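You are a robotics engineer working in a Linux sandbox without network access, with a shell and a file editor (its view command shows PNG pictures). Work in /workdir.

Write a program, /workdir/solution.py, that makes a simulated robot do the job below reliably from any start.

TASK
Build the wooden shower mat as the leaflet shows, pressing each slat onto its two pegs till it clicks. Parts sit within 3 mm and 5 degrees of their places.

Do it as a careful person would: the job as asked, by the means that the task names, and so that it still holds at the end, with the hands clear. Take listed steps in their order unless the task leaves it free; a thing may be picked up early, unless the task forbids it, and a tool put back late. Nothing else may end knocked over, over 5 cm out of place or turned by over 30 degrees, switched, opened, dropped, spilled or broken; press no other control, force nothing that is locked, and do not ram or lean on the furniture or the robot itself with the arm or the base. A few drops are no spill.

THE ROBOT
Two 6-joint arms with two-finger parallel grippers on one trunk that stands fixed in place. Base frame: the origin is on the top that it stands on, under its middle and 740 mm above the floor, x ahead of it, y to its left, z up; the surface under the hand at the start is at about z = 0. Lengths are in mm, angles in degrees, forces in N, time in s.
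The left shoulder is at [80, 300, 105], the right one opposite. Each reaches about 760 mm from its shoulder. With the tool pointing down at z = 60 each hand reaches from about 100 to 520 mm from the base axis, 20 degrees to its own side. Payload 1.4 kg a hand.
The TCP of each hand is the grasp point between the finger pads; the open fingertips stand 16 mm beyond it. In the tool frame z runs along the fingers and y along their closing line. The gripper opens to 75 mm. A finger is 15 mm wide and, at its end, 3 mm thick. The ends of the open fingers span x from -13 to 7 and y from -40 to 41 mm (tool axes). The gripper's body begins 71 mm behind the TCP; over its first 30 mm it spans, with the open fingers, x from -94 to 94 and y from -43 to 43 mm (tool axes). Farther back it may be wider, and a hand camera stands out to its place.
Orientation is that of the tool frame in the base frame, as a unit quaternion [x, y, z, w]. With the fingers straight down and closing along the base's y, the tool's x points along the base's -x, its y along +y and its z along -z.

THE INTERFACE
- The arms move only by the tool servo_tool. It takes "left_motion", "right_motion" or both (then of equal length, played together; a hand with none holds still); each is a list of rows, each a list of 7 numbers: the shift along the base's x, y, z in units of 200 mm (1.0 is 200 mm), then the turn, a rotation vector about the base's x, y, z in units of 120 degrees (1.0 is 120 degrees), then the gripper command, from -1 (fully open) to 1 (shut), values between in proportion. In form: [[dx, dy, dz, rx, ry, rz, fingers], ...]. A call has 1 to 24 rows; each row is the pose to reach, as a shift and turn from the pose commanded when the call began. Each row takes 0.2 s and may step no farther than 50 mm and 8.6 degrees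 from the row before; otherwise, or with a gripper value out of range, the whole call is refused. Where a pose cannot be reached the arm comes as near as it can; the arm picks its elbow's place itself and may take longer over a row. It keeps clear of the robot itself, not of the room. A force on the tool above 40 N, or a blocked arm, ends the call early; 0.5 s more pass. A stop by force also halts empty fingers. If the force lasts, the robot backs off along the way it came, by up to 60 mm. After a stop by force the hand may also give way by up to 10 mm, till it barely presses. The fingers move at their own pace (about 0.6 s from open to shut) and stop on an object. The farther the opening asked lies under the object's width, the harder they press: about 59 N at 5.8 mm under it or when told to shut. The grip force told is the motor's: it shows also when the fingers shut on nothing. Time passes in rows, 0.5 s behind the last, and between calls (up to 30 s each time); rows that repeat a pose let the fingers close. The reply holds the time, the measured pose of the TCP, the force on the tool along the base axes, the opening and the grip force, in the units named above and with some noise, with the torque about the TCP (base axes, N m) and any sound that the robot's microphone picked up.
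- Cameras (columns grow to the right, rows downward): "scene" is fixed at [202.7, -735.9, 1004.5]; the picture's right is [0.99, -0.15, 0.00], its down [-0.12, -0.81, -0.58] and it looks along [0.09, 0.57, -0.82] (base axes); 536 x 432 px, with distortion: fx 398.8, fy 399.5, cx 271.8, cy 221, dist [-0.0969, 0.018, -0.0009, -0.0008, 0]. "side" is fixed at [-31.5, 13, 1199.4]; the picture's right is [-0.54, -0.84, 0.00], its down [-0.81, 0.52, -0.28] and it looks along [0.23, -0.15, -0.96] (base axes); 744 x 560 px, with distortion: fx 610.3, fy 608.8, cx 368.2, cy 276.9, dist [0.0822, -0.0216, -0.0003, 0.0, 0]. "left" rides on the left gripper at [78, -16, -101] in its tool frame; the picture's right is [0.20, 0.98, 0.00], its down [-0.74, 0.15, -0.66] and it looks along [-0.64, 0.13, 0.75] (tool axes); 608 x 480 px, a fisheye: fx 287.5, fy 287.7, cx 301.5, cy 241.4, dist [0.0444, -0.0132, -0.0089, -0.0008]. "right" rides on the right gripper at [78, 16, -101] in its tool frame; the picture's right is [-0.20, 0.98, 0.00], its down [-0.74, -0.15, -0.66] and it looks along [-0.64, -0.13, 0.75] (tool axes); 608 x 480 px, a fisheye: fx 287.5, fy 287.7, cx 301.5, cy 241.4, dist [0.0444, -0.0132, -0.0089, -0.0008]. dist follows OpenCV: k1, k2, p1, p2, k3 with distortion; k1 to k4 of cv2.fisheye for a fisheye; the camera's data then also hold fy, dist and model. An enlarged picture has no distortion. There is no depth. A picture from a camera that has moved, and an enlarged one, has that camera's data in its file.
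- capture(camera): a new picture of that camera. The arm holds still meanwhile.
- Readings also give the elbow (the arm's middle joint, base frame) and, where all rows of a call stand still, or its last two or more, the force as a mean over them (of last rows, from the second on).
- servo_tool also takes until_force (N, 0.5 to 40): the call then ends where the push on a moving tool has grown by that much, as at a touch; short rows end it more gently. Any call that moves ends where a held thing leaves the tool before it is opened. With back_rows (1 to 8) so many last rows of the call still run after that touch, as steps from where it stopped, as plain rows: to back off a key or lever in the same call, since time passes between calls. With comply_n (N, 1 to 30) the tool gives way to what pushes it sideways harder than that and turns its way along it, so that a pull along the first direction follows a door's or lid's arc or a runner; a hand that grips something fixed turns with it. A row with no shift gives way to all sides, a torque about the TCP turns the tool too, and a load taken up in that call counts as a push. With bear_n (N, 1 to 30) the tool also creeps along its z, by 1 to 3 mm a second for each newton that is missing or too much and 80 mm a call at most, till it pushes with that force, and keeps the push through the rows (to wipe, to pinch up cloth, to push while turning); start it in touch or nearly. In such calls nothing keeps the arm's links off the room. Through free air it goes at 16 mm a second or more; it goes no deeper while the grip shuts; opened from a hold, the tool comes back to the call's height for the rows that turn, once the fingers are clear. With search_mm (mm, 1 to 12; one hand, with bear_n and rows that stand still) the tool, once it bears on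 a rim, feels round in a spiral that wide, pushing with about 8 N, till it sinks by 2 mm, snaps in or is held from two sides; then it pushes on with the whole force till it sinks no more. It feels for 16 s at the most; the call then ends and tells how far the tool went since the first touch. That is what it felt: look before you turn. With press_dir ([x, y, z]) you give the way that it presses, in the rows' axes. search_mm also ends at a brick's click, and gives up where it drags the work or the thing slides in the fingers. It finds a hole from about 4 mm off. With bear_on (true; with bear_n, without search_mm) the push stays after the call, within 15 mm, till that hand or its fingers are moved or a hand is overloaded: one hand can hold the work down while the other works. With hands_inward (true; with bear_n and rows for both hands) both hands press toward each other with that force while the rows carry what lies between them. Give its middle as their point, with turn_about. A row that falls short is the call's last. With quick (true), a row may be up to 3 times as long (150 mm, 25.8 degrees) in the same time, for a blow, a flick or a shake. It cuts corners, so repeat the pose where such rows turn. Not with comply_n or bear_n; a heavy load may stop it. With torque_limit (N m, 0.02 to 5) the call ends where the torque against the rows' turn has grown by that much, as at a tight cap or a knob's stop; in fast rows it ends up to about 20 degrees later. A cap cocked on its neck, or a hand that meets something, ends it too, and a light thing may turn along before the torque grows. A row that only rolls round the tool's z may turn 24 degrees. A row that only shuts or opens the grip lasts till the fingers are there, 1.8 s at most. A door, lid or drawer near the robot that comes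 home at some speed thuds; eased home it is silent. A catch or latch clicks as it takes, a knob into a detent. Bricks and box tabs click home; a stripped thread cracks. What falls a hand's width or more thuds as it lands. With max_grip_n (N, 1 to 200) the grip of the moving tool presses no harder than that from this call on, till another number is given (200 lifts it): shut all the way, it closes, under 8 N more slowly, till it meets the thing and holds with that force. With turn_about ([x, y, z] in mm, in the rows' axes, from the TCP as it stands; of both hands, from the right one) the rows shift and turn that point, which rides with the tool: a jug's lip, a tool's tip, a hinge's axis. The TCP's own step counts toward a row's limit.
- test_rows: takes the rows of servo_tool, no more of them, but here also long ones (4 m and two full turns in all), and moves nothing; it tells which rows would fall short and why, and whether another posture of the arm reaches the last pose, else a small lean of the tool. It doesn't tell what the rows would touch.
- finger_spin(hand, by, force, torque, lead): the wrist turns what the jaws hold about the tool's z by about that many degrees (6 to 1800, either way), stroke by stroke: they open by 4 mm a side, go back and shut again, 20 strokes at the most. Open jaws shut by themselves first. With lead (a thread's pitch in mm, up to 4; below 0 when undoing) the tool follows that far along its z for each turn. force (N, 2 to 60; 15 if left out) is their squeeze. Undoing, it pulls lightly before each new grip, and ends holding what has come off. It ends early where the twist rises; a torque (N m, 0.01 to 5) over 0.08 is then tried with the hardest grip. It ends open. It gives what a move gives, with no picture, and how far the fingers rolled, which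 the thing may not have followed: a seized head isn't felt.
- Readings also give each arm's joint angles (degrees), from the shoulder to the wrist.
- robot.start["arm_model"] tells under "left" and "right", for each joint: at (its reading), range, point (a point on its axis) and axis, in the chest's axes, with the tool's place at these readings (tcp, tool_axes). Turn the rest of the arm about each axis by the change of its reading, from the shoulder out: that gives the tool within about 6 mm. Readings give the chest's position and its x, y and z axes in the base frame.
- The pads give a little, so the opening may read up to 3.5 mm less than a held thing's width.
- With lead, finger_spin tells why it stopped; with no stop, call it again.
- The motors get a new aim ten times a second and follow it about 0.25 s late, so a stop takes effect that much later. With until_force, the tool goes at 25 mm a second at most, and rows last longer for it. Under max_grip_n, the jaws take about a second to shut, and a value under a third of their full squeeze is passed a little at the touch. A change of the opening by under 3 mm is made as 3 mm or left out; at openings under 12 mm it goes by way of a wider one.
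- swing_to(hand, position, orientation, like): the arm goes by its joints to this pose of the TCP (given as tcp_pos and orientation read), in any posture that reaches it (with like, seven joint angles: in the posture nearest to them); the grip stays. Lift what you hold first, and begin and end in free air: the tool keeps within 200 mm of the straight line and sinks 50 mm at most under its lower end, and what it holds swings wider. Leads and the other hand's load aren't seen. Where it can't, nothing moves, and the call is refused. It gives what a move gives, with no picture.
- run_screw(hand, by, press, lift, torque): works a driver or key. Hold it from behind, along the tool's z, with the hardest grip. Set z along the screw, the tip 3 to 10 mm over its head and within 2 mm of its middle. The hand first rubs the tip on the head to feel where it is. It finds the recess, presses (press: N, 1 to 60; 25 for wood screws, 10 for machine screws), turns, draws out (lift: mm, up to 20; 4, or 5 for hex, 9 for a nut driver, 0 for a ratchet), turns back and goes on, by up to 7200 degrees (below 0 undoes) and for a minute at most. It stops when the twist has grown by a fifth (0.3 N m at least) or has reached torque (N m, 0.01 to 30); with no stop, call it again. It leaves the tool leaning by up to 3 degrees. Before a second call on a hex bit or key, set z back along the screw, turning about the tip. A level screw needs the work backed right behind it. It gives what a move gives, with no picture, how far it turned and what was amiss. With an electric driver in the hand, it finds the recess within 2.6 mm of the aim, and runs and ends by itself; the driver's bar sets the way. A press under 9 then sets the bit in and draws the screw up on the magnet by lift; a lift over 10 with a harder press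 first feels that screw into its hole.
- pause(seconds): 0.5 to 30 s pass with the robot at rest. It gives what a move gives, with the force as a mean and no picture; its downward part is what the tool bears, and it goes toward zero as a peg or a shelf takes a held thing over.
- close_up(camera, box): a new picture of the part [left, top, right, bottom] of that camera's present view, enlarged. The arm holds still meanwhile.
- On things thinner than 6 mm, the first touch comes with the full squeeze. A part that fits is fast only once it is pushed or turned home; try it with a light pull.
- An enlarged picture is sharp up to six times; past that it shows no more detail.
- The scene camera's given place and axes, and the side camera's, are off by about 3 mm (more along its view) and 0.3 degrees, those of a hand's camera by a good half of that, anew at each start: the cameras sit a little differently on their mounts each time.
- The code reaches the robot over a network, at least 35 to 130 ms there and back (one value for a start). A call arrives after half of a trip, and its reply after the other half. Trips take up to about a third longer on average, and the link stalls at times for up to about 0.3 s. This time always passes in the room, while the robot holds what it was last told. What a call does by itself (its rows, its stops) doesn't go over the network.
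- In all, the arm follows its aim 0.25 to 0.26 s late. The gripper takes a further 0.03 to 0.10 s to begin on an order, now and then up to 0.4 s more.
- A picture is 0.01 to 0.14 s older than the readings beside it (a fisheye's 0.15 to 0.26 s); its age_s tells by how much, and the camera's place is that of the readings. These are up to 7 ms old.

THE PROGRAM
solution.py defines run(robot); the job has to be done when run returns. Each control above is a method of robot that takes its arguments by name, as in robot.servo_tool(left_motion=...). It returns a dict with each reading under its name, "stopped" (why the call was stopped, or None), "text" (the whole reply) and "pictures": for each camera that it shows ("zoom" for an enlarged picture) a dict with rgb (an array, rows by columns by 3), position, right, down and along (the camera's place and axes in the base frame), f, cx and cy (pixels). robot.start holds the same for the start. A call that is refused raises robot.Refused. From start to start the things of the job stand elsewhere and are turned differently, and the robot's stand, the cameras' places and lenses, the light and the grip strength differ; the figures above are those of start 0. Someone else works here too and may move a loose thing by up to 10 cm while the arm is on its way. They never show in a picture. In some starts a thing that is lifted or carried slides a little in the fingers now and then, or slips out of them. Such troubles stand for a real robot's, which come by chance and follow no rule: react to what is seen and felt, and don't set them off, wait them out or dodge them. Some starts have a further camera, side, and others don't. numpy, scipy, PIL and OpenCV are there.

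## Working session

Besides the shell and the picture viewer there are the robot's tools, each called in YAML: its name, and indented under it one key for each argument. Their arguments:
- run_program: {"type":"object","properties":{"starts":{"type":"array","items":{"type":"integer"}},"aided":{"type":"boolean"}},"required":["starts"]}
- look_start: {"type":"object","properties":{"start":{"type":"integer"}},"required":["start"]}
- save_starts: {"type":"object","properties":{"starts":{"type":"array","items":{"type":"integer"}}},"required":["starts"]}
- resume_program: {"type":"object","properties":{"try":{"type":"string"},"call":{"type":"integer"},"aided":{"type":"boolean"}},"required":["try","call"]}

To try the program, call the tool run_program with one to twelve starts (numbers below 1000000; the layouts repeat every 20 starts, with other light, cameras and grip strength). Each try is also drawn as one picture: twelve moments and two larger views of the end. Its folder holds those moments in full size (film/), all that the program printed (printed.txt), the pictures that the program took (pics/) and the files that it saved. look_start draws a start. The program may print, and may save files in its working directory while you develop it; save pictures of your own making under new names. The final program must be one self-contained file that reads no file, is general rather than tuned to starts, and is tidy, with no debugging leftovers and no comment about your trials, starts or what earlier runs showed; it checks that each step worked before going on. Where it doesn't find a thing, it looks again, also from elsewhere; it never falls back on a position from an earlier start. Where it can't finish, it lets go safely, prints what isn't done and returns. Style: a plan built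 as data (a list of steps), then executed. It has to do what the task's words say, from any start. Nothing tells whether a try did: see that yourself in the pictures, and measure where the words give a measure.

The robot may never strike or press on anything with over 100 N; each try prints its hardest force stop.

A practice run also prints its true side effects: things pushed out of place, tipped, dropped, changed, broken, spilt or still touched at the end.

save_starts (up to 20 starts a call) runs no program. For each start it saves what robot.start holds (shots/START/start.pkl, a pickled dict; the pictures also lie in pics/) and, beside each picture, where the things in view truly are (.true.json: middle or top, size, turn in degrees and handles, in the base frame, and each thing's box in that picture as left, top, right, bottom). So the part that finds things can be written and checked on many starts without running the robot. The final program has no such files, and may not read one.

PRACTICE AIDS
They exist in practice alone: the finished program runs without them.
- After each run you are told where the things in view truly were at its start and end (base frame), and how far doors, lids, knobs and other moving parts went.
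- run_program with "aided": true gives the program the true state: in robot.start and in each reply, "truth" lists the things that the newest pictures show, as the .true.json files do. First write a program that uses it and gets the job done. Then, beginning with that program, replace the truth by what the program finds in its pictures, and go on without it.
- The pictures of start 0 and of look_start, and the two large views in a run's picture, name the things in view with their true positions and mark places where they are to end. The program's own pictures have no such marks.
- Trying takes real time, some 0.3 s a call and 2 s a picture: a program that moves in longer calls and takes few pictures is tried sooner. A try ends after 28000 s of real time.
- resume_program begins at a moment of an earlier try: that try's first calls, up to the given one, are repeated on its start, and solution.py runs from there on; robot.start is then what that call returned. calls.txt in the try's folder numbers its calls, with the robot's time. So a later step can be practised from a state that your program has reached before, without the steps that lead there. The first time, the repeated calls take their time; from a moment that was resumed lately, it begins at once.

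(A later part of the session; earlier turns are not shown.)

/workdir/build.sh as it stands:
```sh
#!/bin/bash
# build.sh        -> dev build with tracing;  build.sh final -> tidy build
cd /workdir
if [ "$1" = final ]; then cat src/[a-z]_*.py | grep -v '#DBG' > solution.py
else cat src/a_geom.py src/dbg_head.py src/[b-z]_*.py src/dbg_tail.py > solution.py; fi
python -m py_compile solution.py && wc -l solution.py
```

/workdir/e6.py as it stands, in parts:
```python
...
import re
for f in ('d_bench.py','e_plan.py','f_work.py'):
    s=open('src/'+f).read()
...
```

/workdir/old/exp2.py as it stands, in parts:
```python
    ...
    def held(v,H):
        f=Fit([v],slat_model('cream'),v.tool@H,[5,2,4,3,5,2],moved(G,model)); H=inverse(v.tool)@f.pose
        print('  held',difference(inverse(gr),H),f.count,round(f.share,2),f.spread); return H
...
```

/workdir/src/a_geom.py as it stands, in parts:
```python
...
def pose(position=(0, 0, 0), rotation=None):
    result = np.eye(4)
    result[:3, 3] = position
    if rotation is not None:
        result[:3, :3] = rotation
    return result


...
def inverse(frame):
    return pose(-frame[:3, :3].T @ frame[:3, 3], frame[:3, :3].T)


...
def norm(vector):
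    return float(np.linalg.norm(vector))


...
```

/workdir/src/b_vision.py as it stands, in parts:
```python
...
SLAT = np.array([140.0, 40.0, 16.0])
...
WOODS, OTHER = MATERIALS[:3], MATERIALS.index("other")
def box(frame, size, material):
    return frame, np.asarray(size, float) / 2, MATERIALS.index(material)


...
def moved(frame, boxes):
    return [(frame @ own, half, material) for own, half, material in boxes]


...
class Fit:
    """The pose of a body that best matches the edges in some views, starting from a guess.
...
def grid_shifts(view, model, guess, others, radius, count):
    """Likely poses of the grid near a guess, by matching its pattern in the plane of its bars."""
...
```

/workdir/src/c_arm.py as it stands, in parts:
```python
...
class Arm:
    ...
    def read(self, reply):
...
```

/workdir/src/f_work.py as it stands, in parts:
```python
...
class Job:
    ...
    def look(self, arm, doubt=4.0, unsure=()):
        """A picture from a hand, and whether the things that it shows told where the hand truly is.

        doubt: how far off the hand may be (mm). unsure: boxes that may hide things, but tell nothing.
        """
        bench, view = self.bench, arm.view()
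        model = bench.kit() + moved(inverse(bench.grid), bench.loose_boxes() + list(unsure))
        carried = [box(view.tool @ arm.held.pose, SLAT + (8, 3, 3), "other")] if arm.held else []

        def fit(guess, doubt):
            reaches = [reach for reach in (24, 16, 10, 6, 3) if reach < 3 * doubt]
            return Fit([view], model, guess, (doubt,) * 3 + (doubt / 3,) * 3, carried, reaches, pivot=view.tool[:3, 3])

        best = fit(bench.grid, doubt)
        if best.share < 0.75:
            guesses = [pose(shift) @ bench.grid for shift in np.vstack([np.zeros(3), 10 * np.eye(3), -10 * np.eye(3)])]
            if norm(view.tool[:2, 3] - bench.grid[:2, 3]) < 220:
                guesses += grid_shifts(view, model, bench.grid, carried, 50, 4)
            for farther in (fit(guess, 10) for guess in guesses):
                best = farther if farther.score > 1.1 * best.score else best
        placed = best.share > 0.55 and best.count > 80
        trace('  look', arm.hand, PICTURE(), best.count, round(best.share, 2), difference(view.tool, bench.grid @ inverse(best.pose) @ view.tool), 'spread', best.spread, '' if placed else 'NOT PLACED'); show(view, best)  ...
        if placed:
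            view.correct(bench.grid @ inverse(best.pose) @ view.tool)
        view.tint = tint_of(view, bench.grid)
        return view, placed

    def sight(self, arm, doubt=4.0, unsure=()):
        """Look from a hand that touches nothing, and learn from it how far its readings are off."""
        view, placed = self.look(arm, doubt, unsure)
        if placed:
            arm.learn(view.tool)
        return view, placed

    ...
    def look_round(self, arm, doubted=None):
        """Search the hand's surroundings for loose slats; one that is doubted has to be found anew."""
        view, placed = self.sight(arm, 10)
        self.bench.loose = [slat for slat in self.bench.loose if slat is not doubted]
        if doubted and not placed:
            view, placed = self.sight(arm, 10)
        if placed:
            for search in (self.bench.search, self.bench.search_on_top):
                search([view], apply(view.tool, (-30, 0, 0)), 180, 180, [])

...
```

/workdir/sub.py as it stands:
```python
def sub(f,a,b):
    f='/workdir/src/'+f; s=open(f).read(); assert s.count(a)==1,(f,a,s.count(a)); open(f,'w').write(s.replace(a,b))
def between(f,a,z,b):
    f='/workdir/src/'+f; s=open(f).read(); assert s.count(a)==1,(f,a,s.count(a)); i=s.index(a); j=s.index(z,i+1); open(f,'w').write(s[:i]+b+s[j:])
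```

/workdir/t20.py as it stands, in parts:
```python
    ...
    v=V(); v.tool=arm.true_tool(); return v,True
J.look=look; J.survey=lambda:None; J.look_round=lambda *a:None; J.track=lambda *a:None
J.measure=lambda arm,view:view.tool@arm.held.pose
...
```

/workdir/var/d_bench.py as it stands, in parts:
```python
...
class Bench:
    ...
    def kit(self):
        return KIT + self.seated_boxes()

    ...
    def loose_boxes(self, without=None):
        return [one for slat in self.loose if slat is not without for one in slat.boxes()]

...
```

View /workdir/v/a.png

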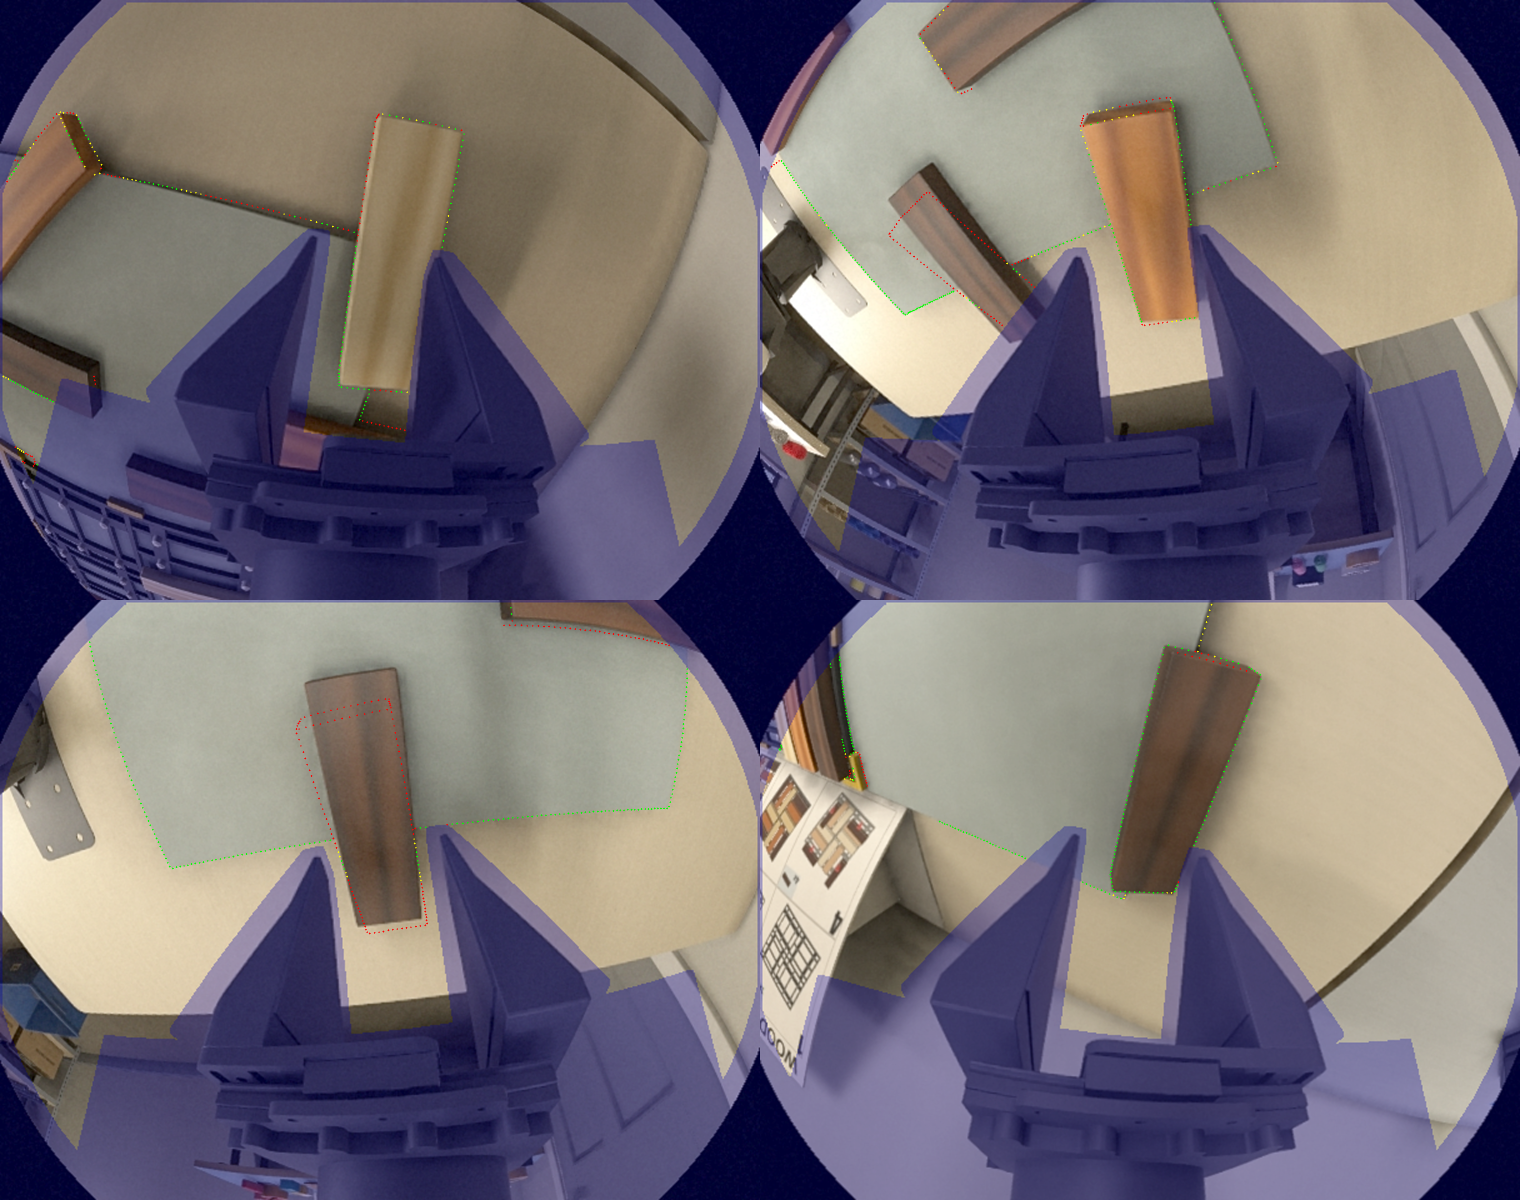

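```bash
cd /workdir && python - <<'P'
from sub import *
between('f_work.py','        model = bench.kit() + moved(inverse','        placed = best.share','''        things = moved(inverse(bench.grid), bench.loose_boxes() + list(unsure))
        models = [bench.kit() + things, bench.kit() + [(frame, half + 3, OTHER) for frame, half, _ in things]]
        carried = [box(view.tool @ arm.held.pose, SLAT + (8, 3, 3), "other")] if arm.held else []

        def fit(model, guess, doubt):
            reaches = [reach for reach in (24, 16, 10, 6, 3) if reach < 3 * doubt]
            return Fit([view], model, guess, (doubt,) * 3 + (doubt / 3,) * 3, carried, reaches, pivot=view.tool[:3, 3])

        best = fit(models[0], bench.grid, doubt)
        if best.share < 0.75:
            # The hand may be farther off than was thought, or the loose slats may lie otherwise.
            guesses = [pose(shift) @ bench.grid for shift in np.vstack([np.zeros(3), 10 * np.eye(3), -10 * np.eye(3)])]
            if norm(view.tool[:2, 3] - bench.grid[:2, 3]) < 220:
                guesses += grid_shifts(view, models[0], bench.grid, carried, 50, 4)
            for other in (fit(model, guess, 10) for model in models for guess in guesses):
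                best = other if other.score > 1.1 * best.score else best
''')
sub('f_work.py','''        if doubted and not placed:
            view, placed = self.sight(arm, 10)
''','')
P
python t27.py 013_start35 53; python t27.py 013_start32 166 372 339; python t27.py 013_start29 24 63 229;  python t20.py 3 && ./build.sh; cp -r src old/src6
```

```text
53 left [518.9 525.2] [-13.3   6.5 -10.1  -2.5  -1.2  -1.7] 168/0.64 14>2.1(0.66) 21>3.9(0.62) 9>0.1(0.64) 9>2.6(0.64) 8>4.0(0.62) 0.8
166 right [ 424.1 -417.3] [12.  18.6  2.7  0.7 -0.1  0.2] 262/0.67 14>0.3(0.67) 21>0.1(0.67) 9>0.3(0.67) 9>0.2(0.67) 8>0.2(0.67) 0.9
339 left [390.  453.5] [-0.2  1.5 -0.1  0.1  0.1  0.2] 225/0.91 13>0.1(0.93) 18>0.1(0.93) 11>0.1(0.91) 17>0.1(0.92) 17>0.1(0.92) 0.1
372 right [ 289.5 -405.1] [ 3.4 15.6  0.7  0.7 -0.4  0.4] 169/0.98 16>0.3(0.98) 12>1.0(0.99) 13>0.4(0.98) 12>0.1(0.98) 11>0.2(0.98) 0.9
24 left [494.2 378.7] [-5.3  9.9 -5.  -0.3 -0.2  0.1] 330/0.76 14>0.0(0.76) 21>0.1(0.77) 9>0.0(0.77) 9>0.0(0.78) 8>0.0(0.77) 0.1
63 left [457.5 456.5] [1.9 4.7 0.7 0.4 2.1 0.8] 173/0.78 13>0.5(0.77) 18>0.3(0.75) 11>0.2(0.77) 17>0.9(0.76) 17>0.5(0.76) 0.1
229 left [451.3 286.3] [-3.  -0.3  2.  -0.4 -0.7 -0.1] 373/0.91 16>0.1(0.91) 12>4.8(0.76) 13>4.6(0.76) 12>4.6(0.76) 11>4.7(0.77) 0.1
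cream slat, far left: no cream slat is within reach
cream slat, far left: no cream slat is within reach
cream slat, far left: no cream slat is within reach
cream slat, far left: no cream slat is within reach
cream slat, far left: no cream slat is within reach
cream slat, far left: no cream slat is within reach
cream slat, far left: no cream slat is within reach
cream slat, far left: no cream slat is within reach
cream slat, far left: no cream slat is within reach
cream slat, far left: no cream slat is within reach
False 470
cream slat, near left: no cream slat is within reach
cream slat, near left: no cream slat is within reach
cream slat, near left: no cream slat is within reach
cream slat, near left: no cream slat is within reach
cream slat, near left: no cream slat is within reach
cream slat, near left: no cream slat is within reach
cream slat, near left: no cream slat is within reach
cream slat, near left: no cream slat is within reach
cream slat, near left: no cream slat is within reach
cream slat, near left: no cream slat is within reach
False 929
930Traceback (most recent call last):
  File "/workdir/t20.py", line 46, in <module>
    g=J.choose(PLAN[2:4],collections.Counter()); J.fetch(g,PLAN[2],collections.Counter()); J.recover(); J.finish(); print(_T['n'])
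  File "src/f_work.py", line 168, in choose
    raise Setback(f"no {steps[0].colour} slat is within reach")
Setback: no cream slat is within reach
```

```bash
cd /workdir && python - <<'P'
from sub import *
sub('f_work.py','if best.share < 0.75:\n            # The hand','if best.share < 0.82:\n            # The hand')
s=open('t20.py').read()
s=s.replace("J.survey=lambda:None;","L0=list(B.loose); J.survey=lambda:B.loose.extend(L0 if not B.loose else []);")
open('t20.py','w').write(s)
P
python t27.py 013_start29 24 63 229;  python t20.py 3 && ./build.sh; cp src/*.py old/src6/
```

```text
24 left [494.2 378.7] [-5.3  9.9 -5.  -0.3 -0.2  0.1] 330/0.76 14>0.0(0.76) 21>0.1(0.77) 9>0.0(0.77) 9>0.0(0.78) 8>0.0(0.77) 0.9
63 left [457.5 456.5] [1.9 4.7 0.7 0.4 2.1 0.8] 173/0.78 13>0.5(0.77) 18>0.3(0.75) 11>0.2(0.77) 17>0.9(0.76) 17>0.5(0.76) 0.7
229 left [451.3 286.3] [-3.  -0.3  2.  -0.4 -0.7 -0.1] 373/0.91 16>0.1(0.91) 12>0.1(0.91) 13>0.1(0.92) 12>0.0(0.91) 11>0.0(0.91) 1.1
True 32
True 51
55
72
1605 solution.py
```

run_program:
  starts: [55,41,43,44,45,46,47,48,50,51,53,54]

```text
start 55: the program ran to its end; ended at 419 s after 219 calls; force stops 0; side effects: none; picture: runs/014_start55/film.png
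truly, at the start (base frame, mm): cream slat middle [290.0, 320.0, 20.0], turned 0.0 degrees; cream slat middle [235.0, -180.0, 20.0], turned 13.0 degrees; cream slat middle [522.0, 532.0, 20.0], turned 100.0 degrees; cream slat middle [453.0, -110.0, 20.0], turned 0.0 degrees; orange slat middle [289.0, 501.0, 20.0], turned 46.0 degrees; orange slat middle [290.0, -110.0, 20.0], turned 0.0 degrees; orange slat middle [529.0, 401.0, 20.0], turned 175.0 degrees; orange slat middle [491.0, -260.0, 20.0], turned 163.0 degrees; brown slat middle [290.0, 396.0, 20.0], turned 0.0 degrees; brown slat middle [316.0, -287.0, 20.0], turned 18.0 degrees; brown slat middle [453.0, 320.0, 20.0], turned 0.0 degrees; brown slat middle [453.0, -186.0, 20.0], turned 0.0 degrees; drainage grid middle [370.0, 105.0, 20.0], turned -90.0 degrees; shower mat kit board middle [370.0, 105.0, 10.0], turned -90.0 degrees; leaflet middle [640.0, 105.0, 133.0], turned -90.0 degrees
truly, at the end (base frame, mm): cream slat middle [445.0, 131.0, 27.0], turned 0.0 degrees; cream slat middle [294.0, 79.0, 27.0], turned 180.0 degrees; cream slat middle [522.0, 532.0, 20.0], turned 100.0 degrees; cream slat middle [343.0, 181.0, 27.0], turned 90.0 degrees; orange slat middle [289.0, 501.0, 20.0], turned 46.0 degrees; orange slat middle [290.0, -110.0, 20.0], turned 0.0 degrees; orange slat middle [529.0, 401.0, 20.0], turned 175.0 degrees; orange slat middle [491.0, -260.0, 20.0], turned 163.0 degrees; brown slat middle [290.0, 396.0, 20.0], turned 0.0 degrees; brown slat middle [316.0, -287.0, 20.0], turned 18.0 degrees; brown slat middle [453.0, 320.0, 20.0], turned 0.0 degrees; brown slat middle [453.0, -186.0, 20.0], turned 0.0 degrees
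cream slat, far left: stopped in row 6 (left hand): the held thing left the tool; the commanded pose is now the measured one
cream slat, far right: no cream slat is within reach
cream slat, far right: no cream slat is within reach
cream slat, far right: no cream slat is within reach
cream slat, far right: no cream slat is within reach
cream slat, far right: no cream slat is within reach
cream slat, far right: no cream slat is within reach
cream slat, far right: no cream slat is within reach
cream slat, far right: no cream slat is within reach
cream slat, far right: no cream slat is within reach
cream slat, far right: no cream slat is within reach
Not done: cream slat, far right; orange slat, far right; orange slat, near right; orange slat, near left; orange slat, far left; brown slat, far left; brown slat, near left; brown slat, near right; brown slat, far right

start 41: the program ran to its end; ended at 744 s after 451 calls; force stops 0; side effects: none; picture: runs/014_start41/film.png
truly, at the start (base frame, mm): cream slat middle [290.0, 220.0, 20.0], turned 0.0 degrees; cream slat middle [230.0, -291.0, 20.0], turned -11.0 degrees; cream slat middle [510.0, 439.0, 19.0], turned 153.0 degrees; cream slat middle [453.0, -210.0, 20.0], turned 0.0 degrees; orange slat middle [212.0, 437.0, 20.0], turned 21.0 degrees; orange slat middle [243.0, -208.0, 20.0], turned 179.0 degrees; orange slat middle [487.0, 330.0, 20.0], turned -177.0 degrees; orange slat middle [474.0, -377.0, 20.0], turned 17.0 degrees; brown slat middle [290.0, 296.0, 20.0], turned 0.0 degrees; brown slat middle [243.0, -391.0, 20.0], turned 2.0 degrees; brown slat middle [453.0, 220.0, 20.0], turned 0.0 degrees; brown slat middle [518.0, -284.0, 20.0], turned 163.0 degrees; drainage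 grid middle [370.0, 5.0, 20.0], turned -90.0 degrees; shower mat kit board middle [370.0, 5.0, 10.0], turned -90.0 degrees; leaflet middle [642.0, 12.0, 133.0], turned -90.0 degrees
truly, at the end (base frame, mm): cream slat middle [343.0, 81.0, 27.0], turned -90.0 degrees; cream slat middle [294.0, -21.0, 27.0], turned 0.0 degrees; cream slat middle [445.0, 31.0, 27.0], turned -179.0 degrees; cream slat middle [396.0, -71.0, 27.0], turned 90.0 degrees; orange slat middle [293.0, 81.0, 27.0], turned -90.0 degrees; orange slat middle [294.0, -71.0, 27.0], turned -180.0 degrees; orange slat middle [445.0, 81.0, 27.0], turned -179.0 degrees; orange slat middle [446.0, -71.0, 27.0], turned 90.0 degrees; brown slat middle [243.0, 81.0, 27.0], turned -90.0 degrees; brown slat middle [294.0, -121.0, 27.0], turned 0.0 degrees; brown slat middle [445.0, 131.0, 27.0], turned 0.0 degrees; brown slat middle [496.0, -71.0, 27.0], turned -90.0 degrees
cream slat, far left: the slat is not where it was seen
cream slat, near right: stopped in row 7 (right hand): the held thing left the tool; the commanded pose is now the measured one
All twelve slats clicked home.

start 43: the program ran to its end; ended at 671 s after 403 calls; force stops 0; side effects: none; picture: runs/014_start43/film.png
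truly, at the start (base frame, mm): cream slat middle [290.0, 220.0, 20.0], turned 0.0 degrees; cream slat middle [290.0, -286.0, 20.0], turned 0.0 degrees; cream slat middle [488.0, 402.0, 20.0], turned -98.0 degrees; cream slat middle [453.0, -210.0, 20.0], turned 0.0 degrees; orange slat middle [357.0, 395.0, 20.0], turned -18.0 degrees; orange slat middle [236.0, -203.0, 20.0], turned -19.0 degrees; orange slat middle [453.0, 296.0, 20.0], turned 0.0 degrees; orange slat middle [432.0, -416.0, 20.0], turned -128.0 degrees; brown slat middle [240.0, 305.0, 20.0], turned -178.0 degrees; brown slat middle [220.0, -372.0, 20.0], turned -1.0 degrees; brown slat middle [453.0, 220.0, 20.0], turned 0.0 degrees; brown slat middle [453.0, -286.0, 20.0], turned 0.0 degrees; drainage grid middle [370.0, 5.0, 20.0], turned -90.0 degrees; shower mat kit board middle [370.0, 5.0, 10.0], turned -90.0 degrees; leaflet middle [640.0, 5.0, 133.0], turned -90.0 degrees
truly, at the end (base frame, mm): cream slat middle [343.0, 81.0, 27.0], turned -90.0 degrees; cream slat middle [293.0, -21.0, 27.0], turned 0.0 degrees; cream slat middle [445.0, 31.0, 27.0], turned -180.0 degrees; cream slat middle [395.0, -71.0, 27.0], turned 90.0 degrees; orange slat middle [293.0, 81.0, 27.0], turned -90.0 degrees; orange slat middle [293.0, -71.0, 27.0], turned 0.0 degrees; orange slat middle [445.0, 81.0, 27.0], turned 0.0 degrees; orange slat middle [445.0, -71.0, 27.0], turned -90.0 degrees; brown slat middle [243.0, 81.0, 27.0], turned 90.0 degrees; brown slat middle [495.0, -71.0, 27.0], turned -90.0 degrees; brown slat middle [445.0, 131.0, 27.0], turned 0.0 degrees; brown slat middle [293.0, -121.0, 27.0], turned 0.0 degrees
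All twelve slats clicked home.

start 44: the program ran to its end; ended at 696 s after 422 calls; force stops 0; side effects: none; picture: runs/014_start44/film.png
truly, at the start (base frame, mm): cream slat middle [290.0, 220.0, 20.0], turned 0.0 degrees; cream slat middle [244.0, -277.0, 20.0], turned -8.0 degrees; cream slat middle [458.0, 417.0, 20.0], turned 80.0 degrees; cream slat middle [453.0, -210.0, 20.0], turned 0.0 degrees; orange slat middle [217.0, 391.0, 20.0], turned 31.0 degrees; orange slat middle [290.0, -210.0, 20.0], turned 0.0 degrees; orange slat middle [453.0, 296.0, 20.0], turned 0.0 degrees; orange slat middle [504.0, -409.0, 20.0], turned -137.0 degrees; brown slat middle [342.0, 330.0, 20.0], turned 94.0 degrees; brown slat middle [319.0, -423.0, 20.0], turned -6.0 degrees; brown slat middle [453.0, 220.0, 20.0], turned 0.0 degrees; brown slat middle [453.0, -286.0, 20.0], turned 0.0 degrees; drainage grid middle [370.0, 5.0, 20.0], turned -90.0 degrees; shower mat kit board middle [370.0, 5.0, 10.0], turned -90.0 degrees; leaflet middle [640.0, 5.0, 133.0], turned -90.0 degrees
truly, at the end (base frame, mm): cream slat middle [343.0, 81.0, 27.0], turned -90.0 degrees; cream slat middle [293.0, -21.0, 27.0], turned 0.0 degrees; cream slat middle [445.0, 32.0, 27.0], turned 0.0 degrees; cream slat middle [396.0, -71.0, 27.0], turned 90.0 degrees; orange slat middle [293.0, 81.0, 27.0], turned -90.0 degrees; orange slat middle [294.0, -71.0, 27.0], turned 0.0 degrees; orange slat middle [445.0, 82.0, 27.0], turned 0.0 degrees; orange slat middle [446.0, -70.0, 27.0], turned -90.0 degrees; brown slat middle [243.0, 81.0, 27.0], turned -90.0 degrees; brown slat middle [294.0, -121.0, 27.0], turned 0.0 degrees; brown slat middle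 [445.0, 132.0, 27.0], turned 0.0 degrees; brown slat middle [496.0, -70.0, 27.0], turned 90.0 degrees
All twelve slats clicked home.

start 45: the program ran to its end; ended at 664 s after 417 calls; force stops 0; side effects: none; picture: runs/014_start45/film.png
truly, at the start (base frame, mm): cream slat middle [240.0, 170.0, 20.0], turned 0.0 degrees; cream slat middle [240.0, -336.0, 20.0], turned 0.0 degrees; cream slat middle [395.0, 372.0, 20.0], turned -60.0 degrees; cream slat middle [403.0, -260.0, 20.0], turned 0.0 degrees; orange slat middle [248.0, 388.0, 20.0], turned -121.0 degrees; orange slat middle [240.0, -260.0, 20.0], turned 0.0 degrees; orange slat middle [403.0, 246.0, 20.0], turned 0.0 degrees; orange slat middle [403.0, -412.0, 20.0], turned 0.0 degrees; brown slat middle [240.0, 246.0, 20.0], turned 0.0 degrees; brown slat middle [401.0, -488.0, 16.0], turned -175.0 degrees; brown slat middle [403.0, 170.0, 20.0], turned 0.0 degrees; brown slat middle [403.0, -336.0, 20.0], turned 0.0 degrees; drainage grid middle [320.0, -45.0, 20.0], turned -90.0 degrees; shower mat kit board middle [320.0, -45.0, 10.0], turned -90.0 degrees; leaflet middle [594.0, -20.0, 133.0], turned -90.0 degrees
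truly, at the end (base frame, mm): cream slat middle [293.0, 32.0, 27.0], turned -90.0 degrees; cream slat middle [243.0, -70.0, 27.0], turned 0.0 degrees; cream slat middle [395.0, -18.0, 27.0], turned 0.0 degrees; cream slat middle [345.0, -120.0, 27.0], turned 90.0 degrees; orange slat middle [243.0, 32.0, 27.0], turned 90.0 degrees; orange slat middle [243.0, -120.0, 27.0], turned 0.0 degrees; orange slat middle [395.0, 32.0, 27.0], turned 0.0 degrees; orange slat middle [395.0, -120.0, 27.0], turned 90.0 degrees; brown slat middle [193.0, 32.0, 27.0], turned -90.0 degrees; brown slat middle [445.0, -121.0, 27.0], turned -90.0 degrees; brown slat middle [395.0, 82.0, 27.0], turned 0.0 degrees; brown slat middle [243.0, -170.0, 27.0], turned 0.0 degrees; tape strip middle [389.0, 810.0, 97.0], its own corners [[367.0, 797.0, 124.0], [388.0, 785.0, 124.0], [410.0, 822.0, 69.0], [389.0, 834.0, 69.0]], 73% lying open; tape strip middle [432.0, 785.0, 97.0], its own corners [[411.0, 772.0, 124.0], [431.0, 760.0, 124.0], [453.0, 797.0, 69.0], [432.0, 809.0, 69.0]], 72% lying open
All twelve slats clicked home.

start 46: the program ran to its end; ended at 782 s after 433 calls; force stops 0; side effects: none; picture: runs/014_start46/film.png
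truly, at the start (base frame, mm): cream slat middle [240.0, 170.0, 20.0], turned 0.0 degrees; cream slat middle [240.0, -336.0, 20.0], turned 0.0 degrees; cream slat middle [476.0, 361.0, 20.0], turned -134.0 degrees; cream slat middle [403.0, -260.0, 20.0], turned 0.0 degrees; orange slat middle [251.0, 375.0, 20.0], turned -85.0 degrees; orange slat middle [234.0, -234.0, 20.0], turned -176.0 degrees; orange slat middle [403.0, 246.0, 20.0], turned 0.0 degrees; orange slat middle [450.0, -447.0, 20.0], turned 132.0 degrees; brown slat middle [240.0, 246.0, 20.0], turned 0.0 degrees; brown slat middle [216.0, -481.0, 19.0], turned -31.0 degrees; brown slat middle [403.0, 170.0, 20.0], turned 0.0 degrees; brown slat middle [403.0, -336.0, 20.0], turned 0.0 degrees; drainage grid middle [320.0, -45.0, 20.0], turned -90.0 degrees; shower mat kit board middle [320.0, -45.0, 10.0], turned -90.0 degrees; leaflet middle [590.0, -45.0, 133.0], turned -90.0 degrees
truly, at the end (base frame, mm): cream slat middle [293.0, 32.0, 27.0], turned -90.0 degrees; cream slat middle [243.0, -70.0, 27.0], turned 0.0 degrees; cream slat middle [395.0, -18.0, 27.0], turned -180.0 degrees; cream slat middle [345.0, -120.0, 27.0], turned 90.0 degrees; orange slat middle [243.0, 32.0, 27.0], turned 90.0 degrees; orange slat middle [243.0, -120.0, 27.0], turned -180.0 degrees; orange slat middle [395.0, 32.0, 27.0], turned 0.0 degrees; orange slat middle [395.0, -120.0, 27.0], turned -90.0 degrees; brown slat middle [193.0, 32.0, 27.0], turned -90.0 degrees; brown slat middle [445.0, -120.0, 27.0], turned 90.0 degrees; brown slat middle [395.0, 82.0, 27.0], turned 0.0 degrees; brown slat middle [243.0, -170.0, 27.0], turned 0.0 degrees; tape strip middle [432.0, 785.0, 97.0], its own corners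 [[411.0, 772.0, 124.0], [431.0, 760.0, 124.0], [453.0, 797.0, 69.0], [432.0, 809.0, 69.0]], 72% lying open
cream slat, near left: the slat was lost from sight
All twelve slats clicked home.

start 47: the program ran to its end; ended at 709 s after 434 calls; force stops 0; side effects: none; picture: runs/014_start47/film.png
truly, at the start (base frame, mm): cream slat middle [290.0, 170.0, 20.0], turned 0.0 degrees; cream slat middle [280.0, -302.0, 20.0], turned 96.0 degrees; cream slat middle [478.0, 394.0, 19.0], turned 118.0 degrees; cream slat middle [453.0, -260.0, 20.0], turned 0.0 degrees; orange slat middle [290.0, 322.0, 20.0], turned 0.0 degrees; orange slat middle [470.0, -491.0, 17.0], turned -19.0 degrees; orange slat middle [453.0, 246.0, 20.0], turned 0.0 degrees; orange slat middle [453.0, -412.0, 20.0], turned 0.0 degrees; brown slat middle [290.0, 246.0, 20.0], turned 0.0 degrees; brown slat middle [212.0, -467.0, 20.0], turned -28.0 degrees; brown slat middle [453.0, 170.0, 20.0], turned 0.0 degrees; brown slat middle [453.0, -336.0, 20.0], turned 0.0 degrees; drainage grid middle [370.0, -45.0, 20.0], turned -90.0 degrees; shower mat kit board middle [370.0, -45.0, 10.0], turned -90.0 degrees; leaflet middle [644.0, -73.0, 133.0], turned -91.0 degrees
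truly, at the end (base frame, mm): cream slat middle [343.0, 31.0, 27.0], turned -90.0 degrees; cream slat middle [293.0, -71.0, 27.0], turned -180.0 degrees; cream slat middle [445.0, -19.0, 27.0], turned -180.0 degrees; cream slat middle [395.0, -121.0, 27.0], turned 90.0 degrees; orange slat middle [293.0, 31.0, 27.0], turned -90.0 degrees; orange slat middle [445.0, -121.0, 27.0], turned 90.0 degrees; orange slat middle [445.0, 31.0, 27.0], turned 0.0 degrees; orange slat middle [293.0, -121.0, 27.0], turned 0.0 degrees; brown slat middle [243.0, 31.0, 27.0], turned -90.0 degrees; brown slat middle [495.0, -121.0, 27.0], turned -90.0 degrees; brown slat middle [445.0, 81.0, 27.0], turned 0.0 degrees; brown slat middle [294.0, -171.0, 27.0], turned 0.0 degrees
All twelve slats clicked home.

start 48: the program ran to its end; ended at 685 s after 431 calls; force stops 0; side effects: none; picture: runs/014_start48/film.png
truly, at the start (base frame, mm): cream slat middle [290.0, 220.0, 20.0], turned 0.0 degrees; cream slat middle [290.0, -286.0, 20.0], turned 0.0 degrees; cream slat middle [482.0, 422.0, 20.0], turned -3.0 degrees; cream slat middle [453.0, -210.0, 20.0], turned 0.0 degrees; orange slat middle [236.0, 397.0, 20.0], turned 177.0 degrees; orange slat middle [248.0, -226.0, 20.0], turned 175.0 degrees; orange slat middle [462.0, 289.0, 20.0], turned 178.0 degrees; orange slat middle [445.0, -431.0, 19.0], turned -69.0 degrees; brown slat middle [223.0, 298.0, 20.0], turned 166.0 degrees; brown slat middle [240.0, -420.0, 20.0], turned 0.0 degrees; brown slat middle [453.0, 220.0, 20.0], turned 0.0 degrees; brown slat middle [453.0, -286.0, 20.0], turned 0.0 degrees; drainage grid middle [370.0, 5.0, 20.0], turned -90.0 degrees; shower mat kit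 board middle [370.0, 5.0, 10.0], turned -90.0 degrees; leaflet middle [640.0, 5.0, 133.0], turned -90.0 degrees
truly, at the end (base frame, mm): cream slat middle [343.0, 81.0, 27.0], turned -90.0 degrees; cream slat middle [294.0, -21.0, 27.0], turned 1.0 degrees; cream slat middle [446.0, 31.0, 27.0], turned 0.0 degrees; cream slat middle [396.0, -71.0, 27.0], turned 90.0 degrees; orange slat middle [293.0, 81.0, 27.0], turned 90.0 degrees; orange slat middle [294.0, -71.0, 27.0], turned -180.0 degrees; orange slat middle [445.0, 81.0, 27.0], turned -180.0 degrees; orange slat middle [446.0, -71.0, 27.0], turned 90.0 degrees; brown slat middle [243.0, 81.0, 27.0], turned 90.0 degrees; brown slat middle [294.0, -121.0, 27.0], turned 0.0 degrees; brown slat middle [445.0, 131.0, 27.0], turned 0.0 degrees; brown slat middle [496.0, -71.0, 27.0], turned 90.0 degrees
cream slat, far left: the slat is not where it was seen
All twelve slats clicked home.

start 50: the program ran to its end; ended at 753 s after 445 calls; force stops 0; side effects: none; picture: runs/014_start50/film.png
truly, at the start (base frame, mm): cream slat middle [282.0, 96.0, 20.0], turned 3.0 degrees; cream slat middle [251.0, -398.0, 20.0], turned -173.0 degrees; cream slat middle [483.0, 342.0, 19.0], turned -39.0 degrees; cream slat middle [453.0, -310.0, 20.0], turned 0.0 degrees; orange slat middle [305.0, 331.0, 20.0], turned -51.0 degrees; orange slat middle [267.0, -315.0, 20.0], turned -164.0 degrees; orange slat middle [525.0, 200.0, 20.0], turned -6.0 degrees; orange slat middle [509.0, -466.0, 20.0], turned 168.0 degrees; brown slat middle [290.0, 196.0, 20.0], turned 0.0 degrees; brown slat middle [246.0, -534.0, 19.0], turned -36.0 degrees; brown slat middle [453.0, 120.0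, 20.0], turned 0.0 degrees; brown slat middle [453.0, -386.0, 20.0], turned 0.0 degrees; drainage grid middle [370.0, -95.0, 20.0], turned -90.0 degrees; shower mat kit board middle [370.0, -95.0, 10.0], turned -90.0 degrees; leaflet middle [640.0, -95.0, 133.0], turned -90.0 degrees
truly, at the end (base frame, mm): cream slat middle [445.0, -69.0, 27.0], turned 0.0 degrees; cream slat middle [293.0, -121.0, 27.0], turned 180.0 degrees; cream slat middle [343.0, -19.0, 27.0], turned -90.0 degrees; cream slat middle [395.0, -171.0, 27.0], turned 90.0 degrees; orange slat middle [293.0, -19.0, 27.0], turned -90.0 degrees; orange slat middle [293.0, -171.0, 27.0], turned -180.0 degrees; orange slat middle [445.0, -19.0, 27.0], turned 0.0 degrees; orange slat middle [445.0, -171.0, 27.0], turned -90.0 degrees; brown slat middle [243.0, -19.0, 27.0], turned -90.0 degrees; brown slat middle [495.0, -171.0, 27.0], turned 90.0 degrees; brown slat middle [445.0, 31.0, 27.0], turned 0.0 degrees; brown slat middle [293.0, -221.0, 27.0], turned 0.0 degrees; tape strip middle [439.0, 760.0, 97.0], its own corners [[417.0, 747.0, 124.0], [438.0, 735.0, 124.0], [460.0, 772.0, 69.0], [439.0, 784.0, 69.0]], 73% lying open; tape strip middle [482.0, 735.0, 97.0], its own corners [[461.0, 722.0, 124.0], [481.0, 710.0, 124.0], [503.0, 747.0, 69.0], [482.0, 759.0, 69.0]], 72% lying open
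brown slat, far left: the slat slipped out
All twelve slats clicked home.

start 51: the program ran to its end; ended at 722 s after 430 calls; force stops 0; side effects: none; picture: runs/014_start51/film.png
truly, at the start (base frame, mm): cream slat middle [274.0, 469.0, 20.0], turned 9.0 degrees; cream slat middle [301.0, -152.0, 20.0], turned 103.0 degrees; cream slat middle [486.0, 528.0, 20.0], turned 80.0 degrees; cream slat middle [453.0, -110.0, 20.0], turned 0.0 degrees; orange slat middle [236.0, 541.0, 17.0], turned 0.0 degrees; orange slat middle [413.0, -366.0, 14.0], turned -25.0 degrees; orange slat middle [453.0, 396.0, 20.0], turned 0.0 degrees; orange slat middle [453.0, -262.0, 20.0], turned 0.0 degrees; brown slat middle [290.0, 396.0, 20.0], turned 0.0 degrees; brown slat middle [278.0, -300.0, 20.0], turned -136.0 degrees; brown slat middle [453.0, 320.0, 20.0], turned 0.0 degrees; brown slat middle [453.0, -186.0, 20.0], turned 0.0 degrees; drainage grid middle [370.0, 105.0, 20.0], turned -90.0 degrees; shower mat kit board middle [370.0, 105.0, 10.0], turned -90.0 degrees; leaflet middle [646.0, 98.0, 133.0], turned -90.0 degrees
truly, at the end (base frame, mm): cream slat middle [343.0, 181.0, 27.0], turned -90.0 degrees; cream slat middle [293.0, 79.0, 27.0], turned 0.0 degrees; cream slat middle [445.0, 131.0, 27.0], turned 0.0 degrees; cream slat middle [395.0, 29.0, 27.0], turned 90.0 degrees; orange slat middle [445.0, 181.0, 27.0], turned 0.0 degrees; orange slat middle [445.0, 29.0, 27.0], turned 90.0 degrees; orange slat middle [293.0, 181.0, 27.0], turned -90.0 degrees; orange slat middle [293.0, 29.0, 27.0], turned 0.0 degrees; brown slat middle [243.0, 181.0, 27.0], turned -90.0 degrees; brown slat middle [293.0, -21.0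, 27.0], turned 180.0 degrees; brown slat middle [445.0, 231.0, 27.0], turned 0.0 degrees; brown slat middle [495.0, 29.0, 27.0], turned 90.0 degrees
All twelve slats clicked home.

start 53: the program ran to its end; ended at 722 s after 450 calls; force stops 0; side effects: none; picture: runs/014_start53/film.png
truly, at the start (base frame, mm): cream slat middle [290.0, 320.0, 20.0], turned 0.0 degrees; cream slat middle [223.0, -244.0, 20.0], turned 98.0 degrees; cream slat middle [437.0, 533.0, 20.0], turned 139.0 degrees; cream slat middle [453.0, -110.0, 20.0], turned 0.0 degrees; orange slat middle [231.0, 510.0, 20.0], turned -135.0 degrees; orange slat middle [290.0, -110.0, 20.0], turned 0.0 degrees; orange slat middle [472.0, 402.0, 20.0], turned -8.0 degrees; orange slat middle [493.0, -302.0, 20.0], turned 137.0 degrees; brown slat middle [216.0, 404.0, 20.0], turned -5.0 degrees; brown slat middle [318.0, -308.0, 20.0], turned 60.0 degrees; brown slat middle [453.0, 320.0, 20.0], turned 0.0 degrees; brown slat middle [453.0, -186.0, 20.0], turned 0.0 degrees; drainage grid middle [370.0, 105.0, 20.0], turned -90.0 degrees; shower mat kit board middle [370.0, 105.0, 10.0], turned -90.0 degrees
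truly, at the end (base frame, mm): cream slat middle [343.0, 181.0, 27.0], turned -90.0 degrees; cream slat middle [293.0, 79.0, 27.0], turned 0.0 degrees; cream slat middle [445.0, 131.0, 27.0], turned -179.0 degrees; cream slat middle [395.0, 29.0, 27.0], turned 90.0 degrees; orange slat middle [293.0, 181.0, 27.0], turned 90.0 degrees; orange slat middle [293.0, 29.0, 27.0], turned 0.0 degrees; orange slat middle [445.0, 181.0, 27.0], turned 0.0 degrees; orange slat middle [445.0, 29.0, 27.0], turned -90.0 degrees; brown slat middle [243.0, 181.0, 27.0], turned -90.0 degrees; brown slat middle [495.0, 29.0, 27.0], turned 90.0 degrees; brown slat middle [445.0, 231.0, 27.0], turned 0.0 degrees; brown slat middle [293.0, -21.0, 27.0], turned 0.0 degrees
All twelve slats clicked home.

start 54: the program ran to its end; ended at 665 s after 415 calls; force stops 0; side effects: none; picture: runs/014_start54/film.png
truly, at the start (base frame, mm): cream slat middle [290.0, 220.0, 20.0], turned 0.0 degrees; cream slat middle [290.0, -286.0, 20.0], turned 0.0 degrees; cream slat middle [440.0, 400.0, 20.0], turned -136.0 degrees; cream slat middle [407.0, -218.0, 20.0], turned -5.0 degrees; orange slat middle [269.0, 447.0, 18.0], turned 101.0 degrees; orange slat middle [216.0, -201.0, 20.0], turned 18.0 degrees; orange slat middle [453.0, 296.0, 20.0], turned 0.0 degrees; orange slat middle [453.0, -362.0, 20.0], turned 0.0 degrees; brown slat middle [228.0, 302.0, 20.0], turned -165.0 degrees; brown slat middle [226.0, -355.0, 20.0], turned 2.0 degrees; brown slat middle [453.0, 220.0, 20.0], turned 0.0 degrees; brown slat middle [426.0, -419.0, 20.0], turned -177.0 degrees; drainage grid middle [370.0, 5.0, 20.0], turned -90.0 degrees; shower mat kit board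 middle [370.0, 5.0, 10.0], turned -90.0 degrees; leaflet middle [645.0, -19.0, 133.0], turned -89.0 degrees
truly, at the end (base frame, mm): cream slat middle [343.0, 82.0, 27.0], turned -90.0 degrees; cream slat middle [293.0, -20.0, 27.0], turned 0.0 degrees; cream slat middle [445.0, 32.0, 27.0], turned -180.0 degrees; cream slat middle [395.0, -70.0, 27.0], turned 90.0 degrees; orange slat middle [293.0, 82.0, 27.0], turned -90.0 degrees; orange slat middle [293.0, -70.0, 27.0], turned 0.0 degrees; orange slat middle [445.0, 82.0, 27.0], turned 0.0 degrees; orange slat middle [445.0, -70.0, 27.0], turned 90.0 degrees; brown slat middle [243.0, 82.0, 27.0], turned 90.0 degrees; brown slat middle [495.0, -70.0, 27.0], turned -90.0 degrees; brown slat middle [445.0, 132.0, 27.0], turned 0.0 degrees; brown slat middle [293.0, -120.0, 27.0], turned 179.0 degrees
cream slat, near left: the slat is not where it was seen
All twelve slats clicked home.
```

```bash
cd /workdir && ./tr.sh 014_start55 014_start41 014_start46 014_start50 014_start48 014_start54 | cut -c1-200 | uniq -f2
```

```text
== 014_start55
24 l(0,8)58 ag !! 36 stopped in row 6 (left hand): the held thing left the tool; th
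45 l(0,15)58 ag 0.8 P(0,-0,2) F24 20 snap I(0.96,0.6,0.8) cre 0
81 r(0,29)58 ag 0.8 P(0,0,3) F20 20 snap I(0.95,0.8,0.4) cre 1
111 r(13,-8)58 ag H123(89,0.77:0,1,-0) 1.0 P(-0,-0,1) F20 14 snap I(0.94,0.1,-0.0) cre 2
 !! 141 no cream slat is within reach
 219 real 495 cpu 55 {'servo_tool': array([148. , 351.5]), 'capture': array([47. , 49.6]), 'close_up': array([24. , 16.1])}
== 014_start41
 !! 25 the slat is not where it was seen
29 l(-13,15)58 ag 0.7 P(-1,0,1) F20 16 snap I(0.94,0.4,0.1) cre 0
58 l(0,0)58 ag 1.5 1.1 P(0,0,1) F28 21 snap I(0.93,0.6,-1.4) cre 1
96 r(13,-8)58 ag !! 106 stopped in row 7 (right hand): the held thing left the tool; t
115 r(26,0)58 ag 2.6 0.7 P(0,0,0) F24 21 snap I(1.0,0.1,-0.2) cre 2
147 r(-13,8)58 ag 2.6 0.4 P(0,-0,1) F24 21 snap I(0.94,0.3,0.8) cre 3
183 r(0,15)58 ag 1.5 1.0 P(1,-0,1) F24 19 snap I(0.94,0.4,0.1) ora 3
216 r(13,0)58 ag 2.1 1.1 P(-0,-0,1) F20 16 snap I(0.99,0.5,1.6) ora 2
253 l(13,0)58 ag 2.0 0.5 P(-0,0,0) F16 12 snap I(0.99,0.1,0.2) ora 1
282 l(0,8)58 ag 0.3 P(-0,-0,1) F24 21 snap I(0.96,0.5,1.2) ora 0
312 l(0,8)58 ag 0.9 P(-0,-0,1) F24 19 snap I(0.95,0.4,0.5) bro 0
344 l(0,0)58 ag H356(111,0.89:1,4,-2) 1.7 1.7 0.8 P(1,-0,1) F20 15 snap I(0.92,0.9,1.8) bro 1
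379 r(13,0)58 ag 2.2 0.4 P(1,1,1) F28 23 snap I(0.98,0.1,3.0) bro 2
414 r(0,22)58 ag 4.4 0.5 P(-1,0,2) F20 17 snap I(0.94,0.4,0.5) bro 3
 451 real 889 cpu 67 {'servo_tool': array([329. , 670.8]), 'capture': array([116., 117.]), 'close_up': array([6. , 5.1])}
== 014_start46
24 l(0,15)58 ag 0.9 P(1,-0,1) F24 20 snap I(0.76,0.5,0.3) cre 0
54 l(0,8)58  !! 58 the slat was lost from sight
63 l(0,0)58 ag 2.3 1.0 P(-0,0,1) F16 16 snap I(0.98,0.2,-0.4) cre 1
96 r(13,-8)58 ag H110(80,0.73:-0,0,-0) 1.8 H121(83,0.76:0,-0,0) 0.9 P(-0,-0,1) F24 19 snap I(0.91,0.1,0.3) cre 2
133 r(0,8)58 ag 1.2 1.2 P(-0,0,2) F24 18 snap I(0.75,0.6,0.7) cre 3
164 r(0,8)58 ag 1.4 1.0 P(-0,0,1) F20 14 snap I(0.83,0.4,1.5) ora 3
199 r(13,-8)58 ag 0.1 P(-0,-0,1) F16 11 snap I(0.93,0.8,2.8) ora 2
233 l(0,8)58 ag 2.1 0.2 P(-0,-0,1) F16 16 snap I(0.97,0.3,0.1) ora 1
270 l(0,15)58 ag 1.1 P(1,-0,1) F16 15 snap I(0.84,1.4,4.0) ora 0
297 l(0,8)58 ag 1.7 1.6 1.0 P(-0,0,1) F24 21 snap I(0.89,0.4,2.9) bro 0
336 l(13,0)58 ag 3.4 1.4 1.6 1.6 P(0,-0,1) F16 15 snap I(0.93,0.4,1.1) bro 1
374 r(0,0)58 ag H385(121,0.96:1,6,-2) 0.2 P(-1,-0,1) F24 18 snap I(0.9,1.0,2.8) bro 2
403 r(0,8)58 ag NP415 0.7 P(-0,0,1) F16 14 snap I(0.85,1.5,-0.7) bro 3
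 433 real 985 cpu 142 {'servo_tool': array([316. , 689.4]), 'capture': array([111. , 103.9]), 'close_up': array([6. , 4.6])}
== 014_start50
21 r(0,15)58 ag 1.1 P(1,-0,2) F16 16 snap I(1.0,0.1,0.0) cre 0
52 l(0,15)58 ag 0.4 P(-0,-0,2) F24 18 snap I(0.99,0.1,-0.4) cre 1
85 r(0,0)58 ag 1.4 0.6 P(0,-0,1) F28 21 snap I(1.0,0.2,-0.0) cre 2
119 r(0,8)58 ag 1.7 1.3 0.2 P(-0,-0,0) F20 16 snap I(0.97,0.3,0.5) cre 3
157 r(0,15)58 ag 0.9 P(-0,-0,1) F16 17 snap I(0.99,0.4,0.3) ora 3
185 r(13,0)58 ag 1.6 0.9 P(-1,-0,2) F24 17 snap I(0.93,0.6,1.3) ora 2
225 l(0,8)58 ag 1.5 1.5 1.4 1.1 P(0,0,2) F24 19 snap I(0.98,0.1,-0.1) ora 1
264 l(0,22)58 ag 1.1 P(-1,-0,7) P(-0,1,0) F24 17 snap I(0.97,1.0,2.5) ora 0
295 l(0,15)58 agg !! 310 the slat slipped out
315 l(-13,15)58 ag 1.1 P(0,-0,1) F16 17 snap I(0.94,0.5,1.4) bro 0
343 l(0,8)58 ag 0.9 P(-0,-1,2) F16 16 snap I(0.95,0.6,-0.1) bro 1
374 r(0,8)58 ag 0.6 P(-0,1,1) F24 18 snap I(0.96,0.1,1.5) bro 2
404 r(0,15)58 ag 1.8 0.9 P(-0,-0,0) F32 22 snap I(0.96,0.5,-0.3) bro 3
 445 real 902 cpu 71 {'servo_tool': array([327. , 668.2]), 'capture': array([112. , 127.6]), 'close_up': array([6., 6.])}
== 014_start48
 NP24 !! 24 the slat is not where it was seen
29 l(-13,15)58 ag 1.2 P(1,-0,0) F16 17 snap I(0.99,0.4,0.5) cre 0
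56 l(0,0)58 ag 0.3 P(1,-0,1) F16 14 snap I(1.0,0.4,-0.9) cre 1
87 r(0,0)52 ag H101(115,0.88:-0,4,-1) 2.5 0.4 P(-0,0,0) F16 17 snap I(0.95,0.2,1.2) cre 2
120 r(0,8)58 agg 1.1 P(-0,0,1) F28 22 snap I(0.97,0.6,2.5) cre 3
155 r(0,15)58 ag 2.4 0.3 P(0,-0,3) F20 16 snap I(0.9,0.4,1.0) ora 3
191 r(13,0)58 ag H208(114,1.0:-0,3,-4) 1.3 2.3 1.0 P(1,-0,2) F20 14 snap I(0.99,0.6,2.4) ora 2
230 l(13,0)58 ag 2.3 0.4 P(0,-0,1) F16 14 snap I(0.89,0.3,-0.2) ora 1
261 l(0,15)58 ag 0.4 P(1,-0,1) F16 15 snap I(0.98,0.7,1.9) ora 0
287 l(0,8)58 ag 1.9 0.8 P(-0,-0,1) F28 21 snap I(0.92,0.4,2.3) bro 0
320 l(13,-15)58 ag 1.6 0.4 P(0,0,3) F20 16 snap I(0.86,1.4,2.7) bro 1
357 r(13,0)58 ag 2.7 1.4 0.7 P(-1,-1,1) F24 17 snap I(0.97,0.1,1.8) bro 2
393 r(0,22)58 ag 2.7 0.6 P(0,0,0) F20 13 snap I(0.84,0.5,-1.0) bro 3
 431 real 822 cpu 60 {'servo_tool': array([314. , 615.2]), 'capture': array([111. , 108.9]), 'close_up': array([6. , 6.3])}
== 014_start54
24 l(0,15)58 ag 1.3 0.9 P(1,-0,6) P(0,-0,-1) F12 17 snap I(0.92,0.5,0.4) cre 0
 !! 57 the slat is not where it was seen
62 l(0,0)58 ag 1.3 1.2 1.1 P(0,-0,1) F24 20 snap I(1.0,0.5,-0.8) cre 1
96 r(0,0)58 ag 1.8 0.9 P(-0,0,2) F20 16 snap I(0.95,0.2,0.7) cre 2
127 r(0,8)58 ag 2.0 0.6 P(0,-0,2) F24 18 snap I(0.92,0.5,1.5) cre 3
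163 r(0,15)52 ag 1.6 0.7 P(0,0,2) F16 15 snap I(0.98,0.4,1.0) ora 3
191 r(13,-8)58 ag 3.7 0.8 P(-0,-0,1) F28 20 snap I(0.96,0.6,2.7) ora 2
229 l(13,8)58 ag 1.2 P(0,-0,2) F16 14 snap I(0.97,0.1,-0.1) ora 1
257 l(0,15)58 ag 1.0 P(1,-0,0) F16 15 snap I(0.88,0.6,1.5) ora 0
283 l(0,8)58 ag 2.1 1.4 1.5 1.2 P(-0,0,1) F24 18 snap I(0.82,0.2,1.3) bro 0
322 l(13,-15)58 ag 2.2 H340(90,0.76:-0,0,0) 1.3 0.7 P(-1,-1,2) F28 23 snap I(0.89,0.7,1.4) bro 1
358 r(0,8)58 ag NP367 0.6 P(0,0,-0) F20 14 snap I(0.99,0.6,2.8) bro 2
385 r(13,-15)58 ag 2.6 1.0 P(-0,0,0) F16 13 snap I(0.7,0.6,-0.5) bro 3
 415 real 824 cpu 77 {'servo_tool': array([295. , 612.2]), 'capture': array([114. , 101.3]), 'close_up': array([6. , 3.8])}
```

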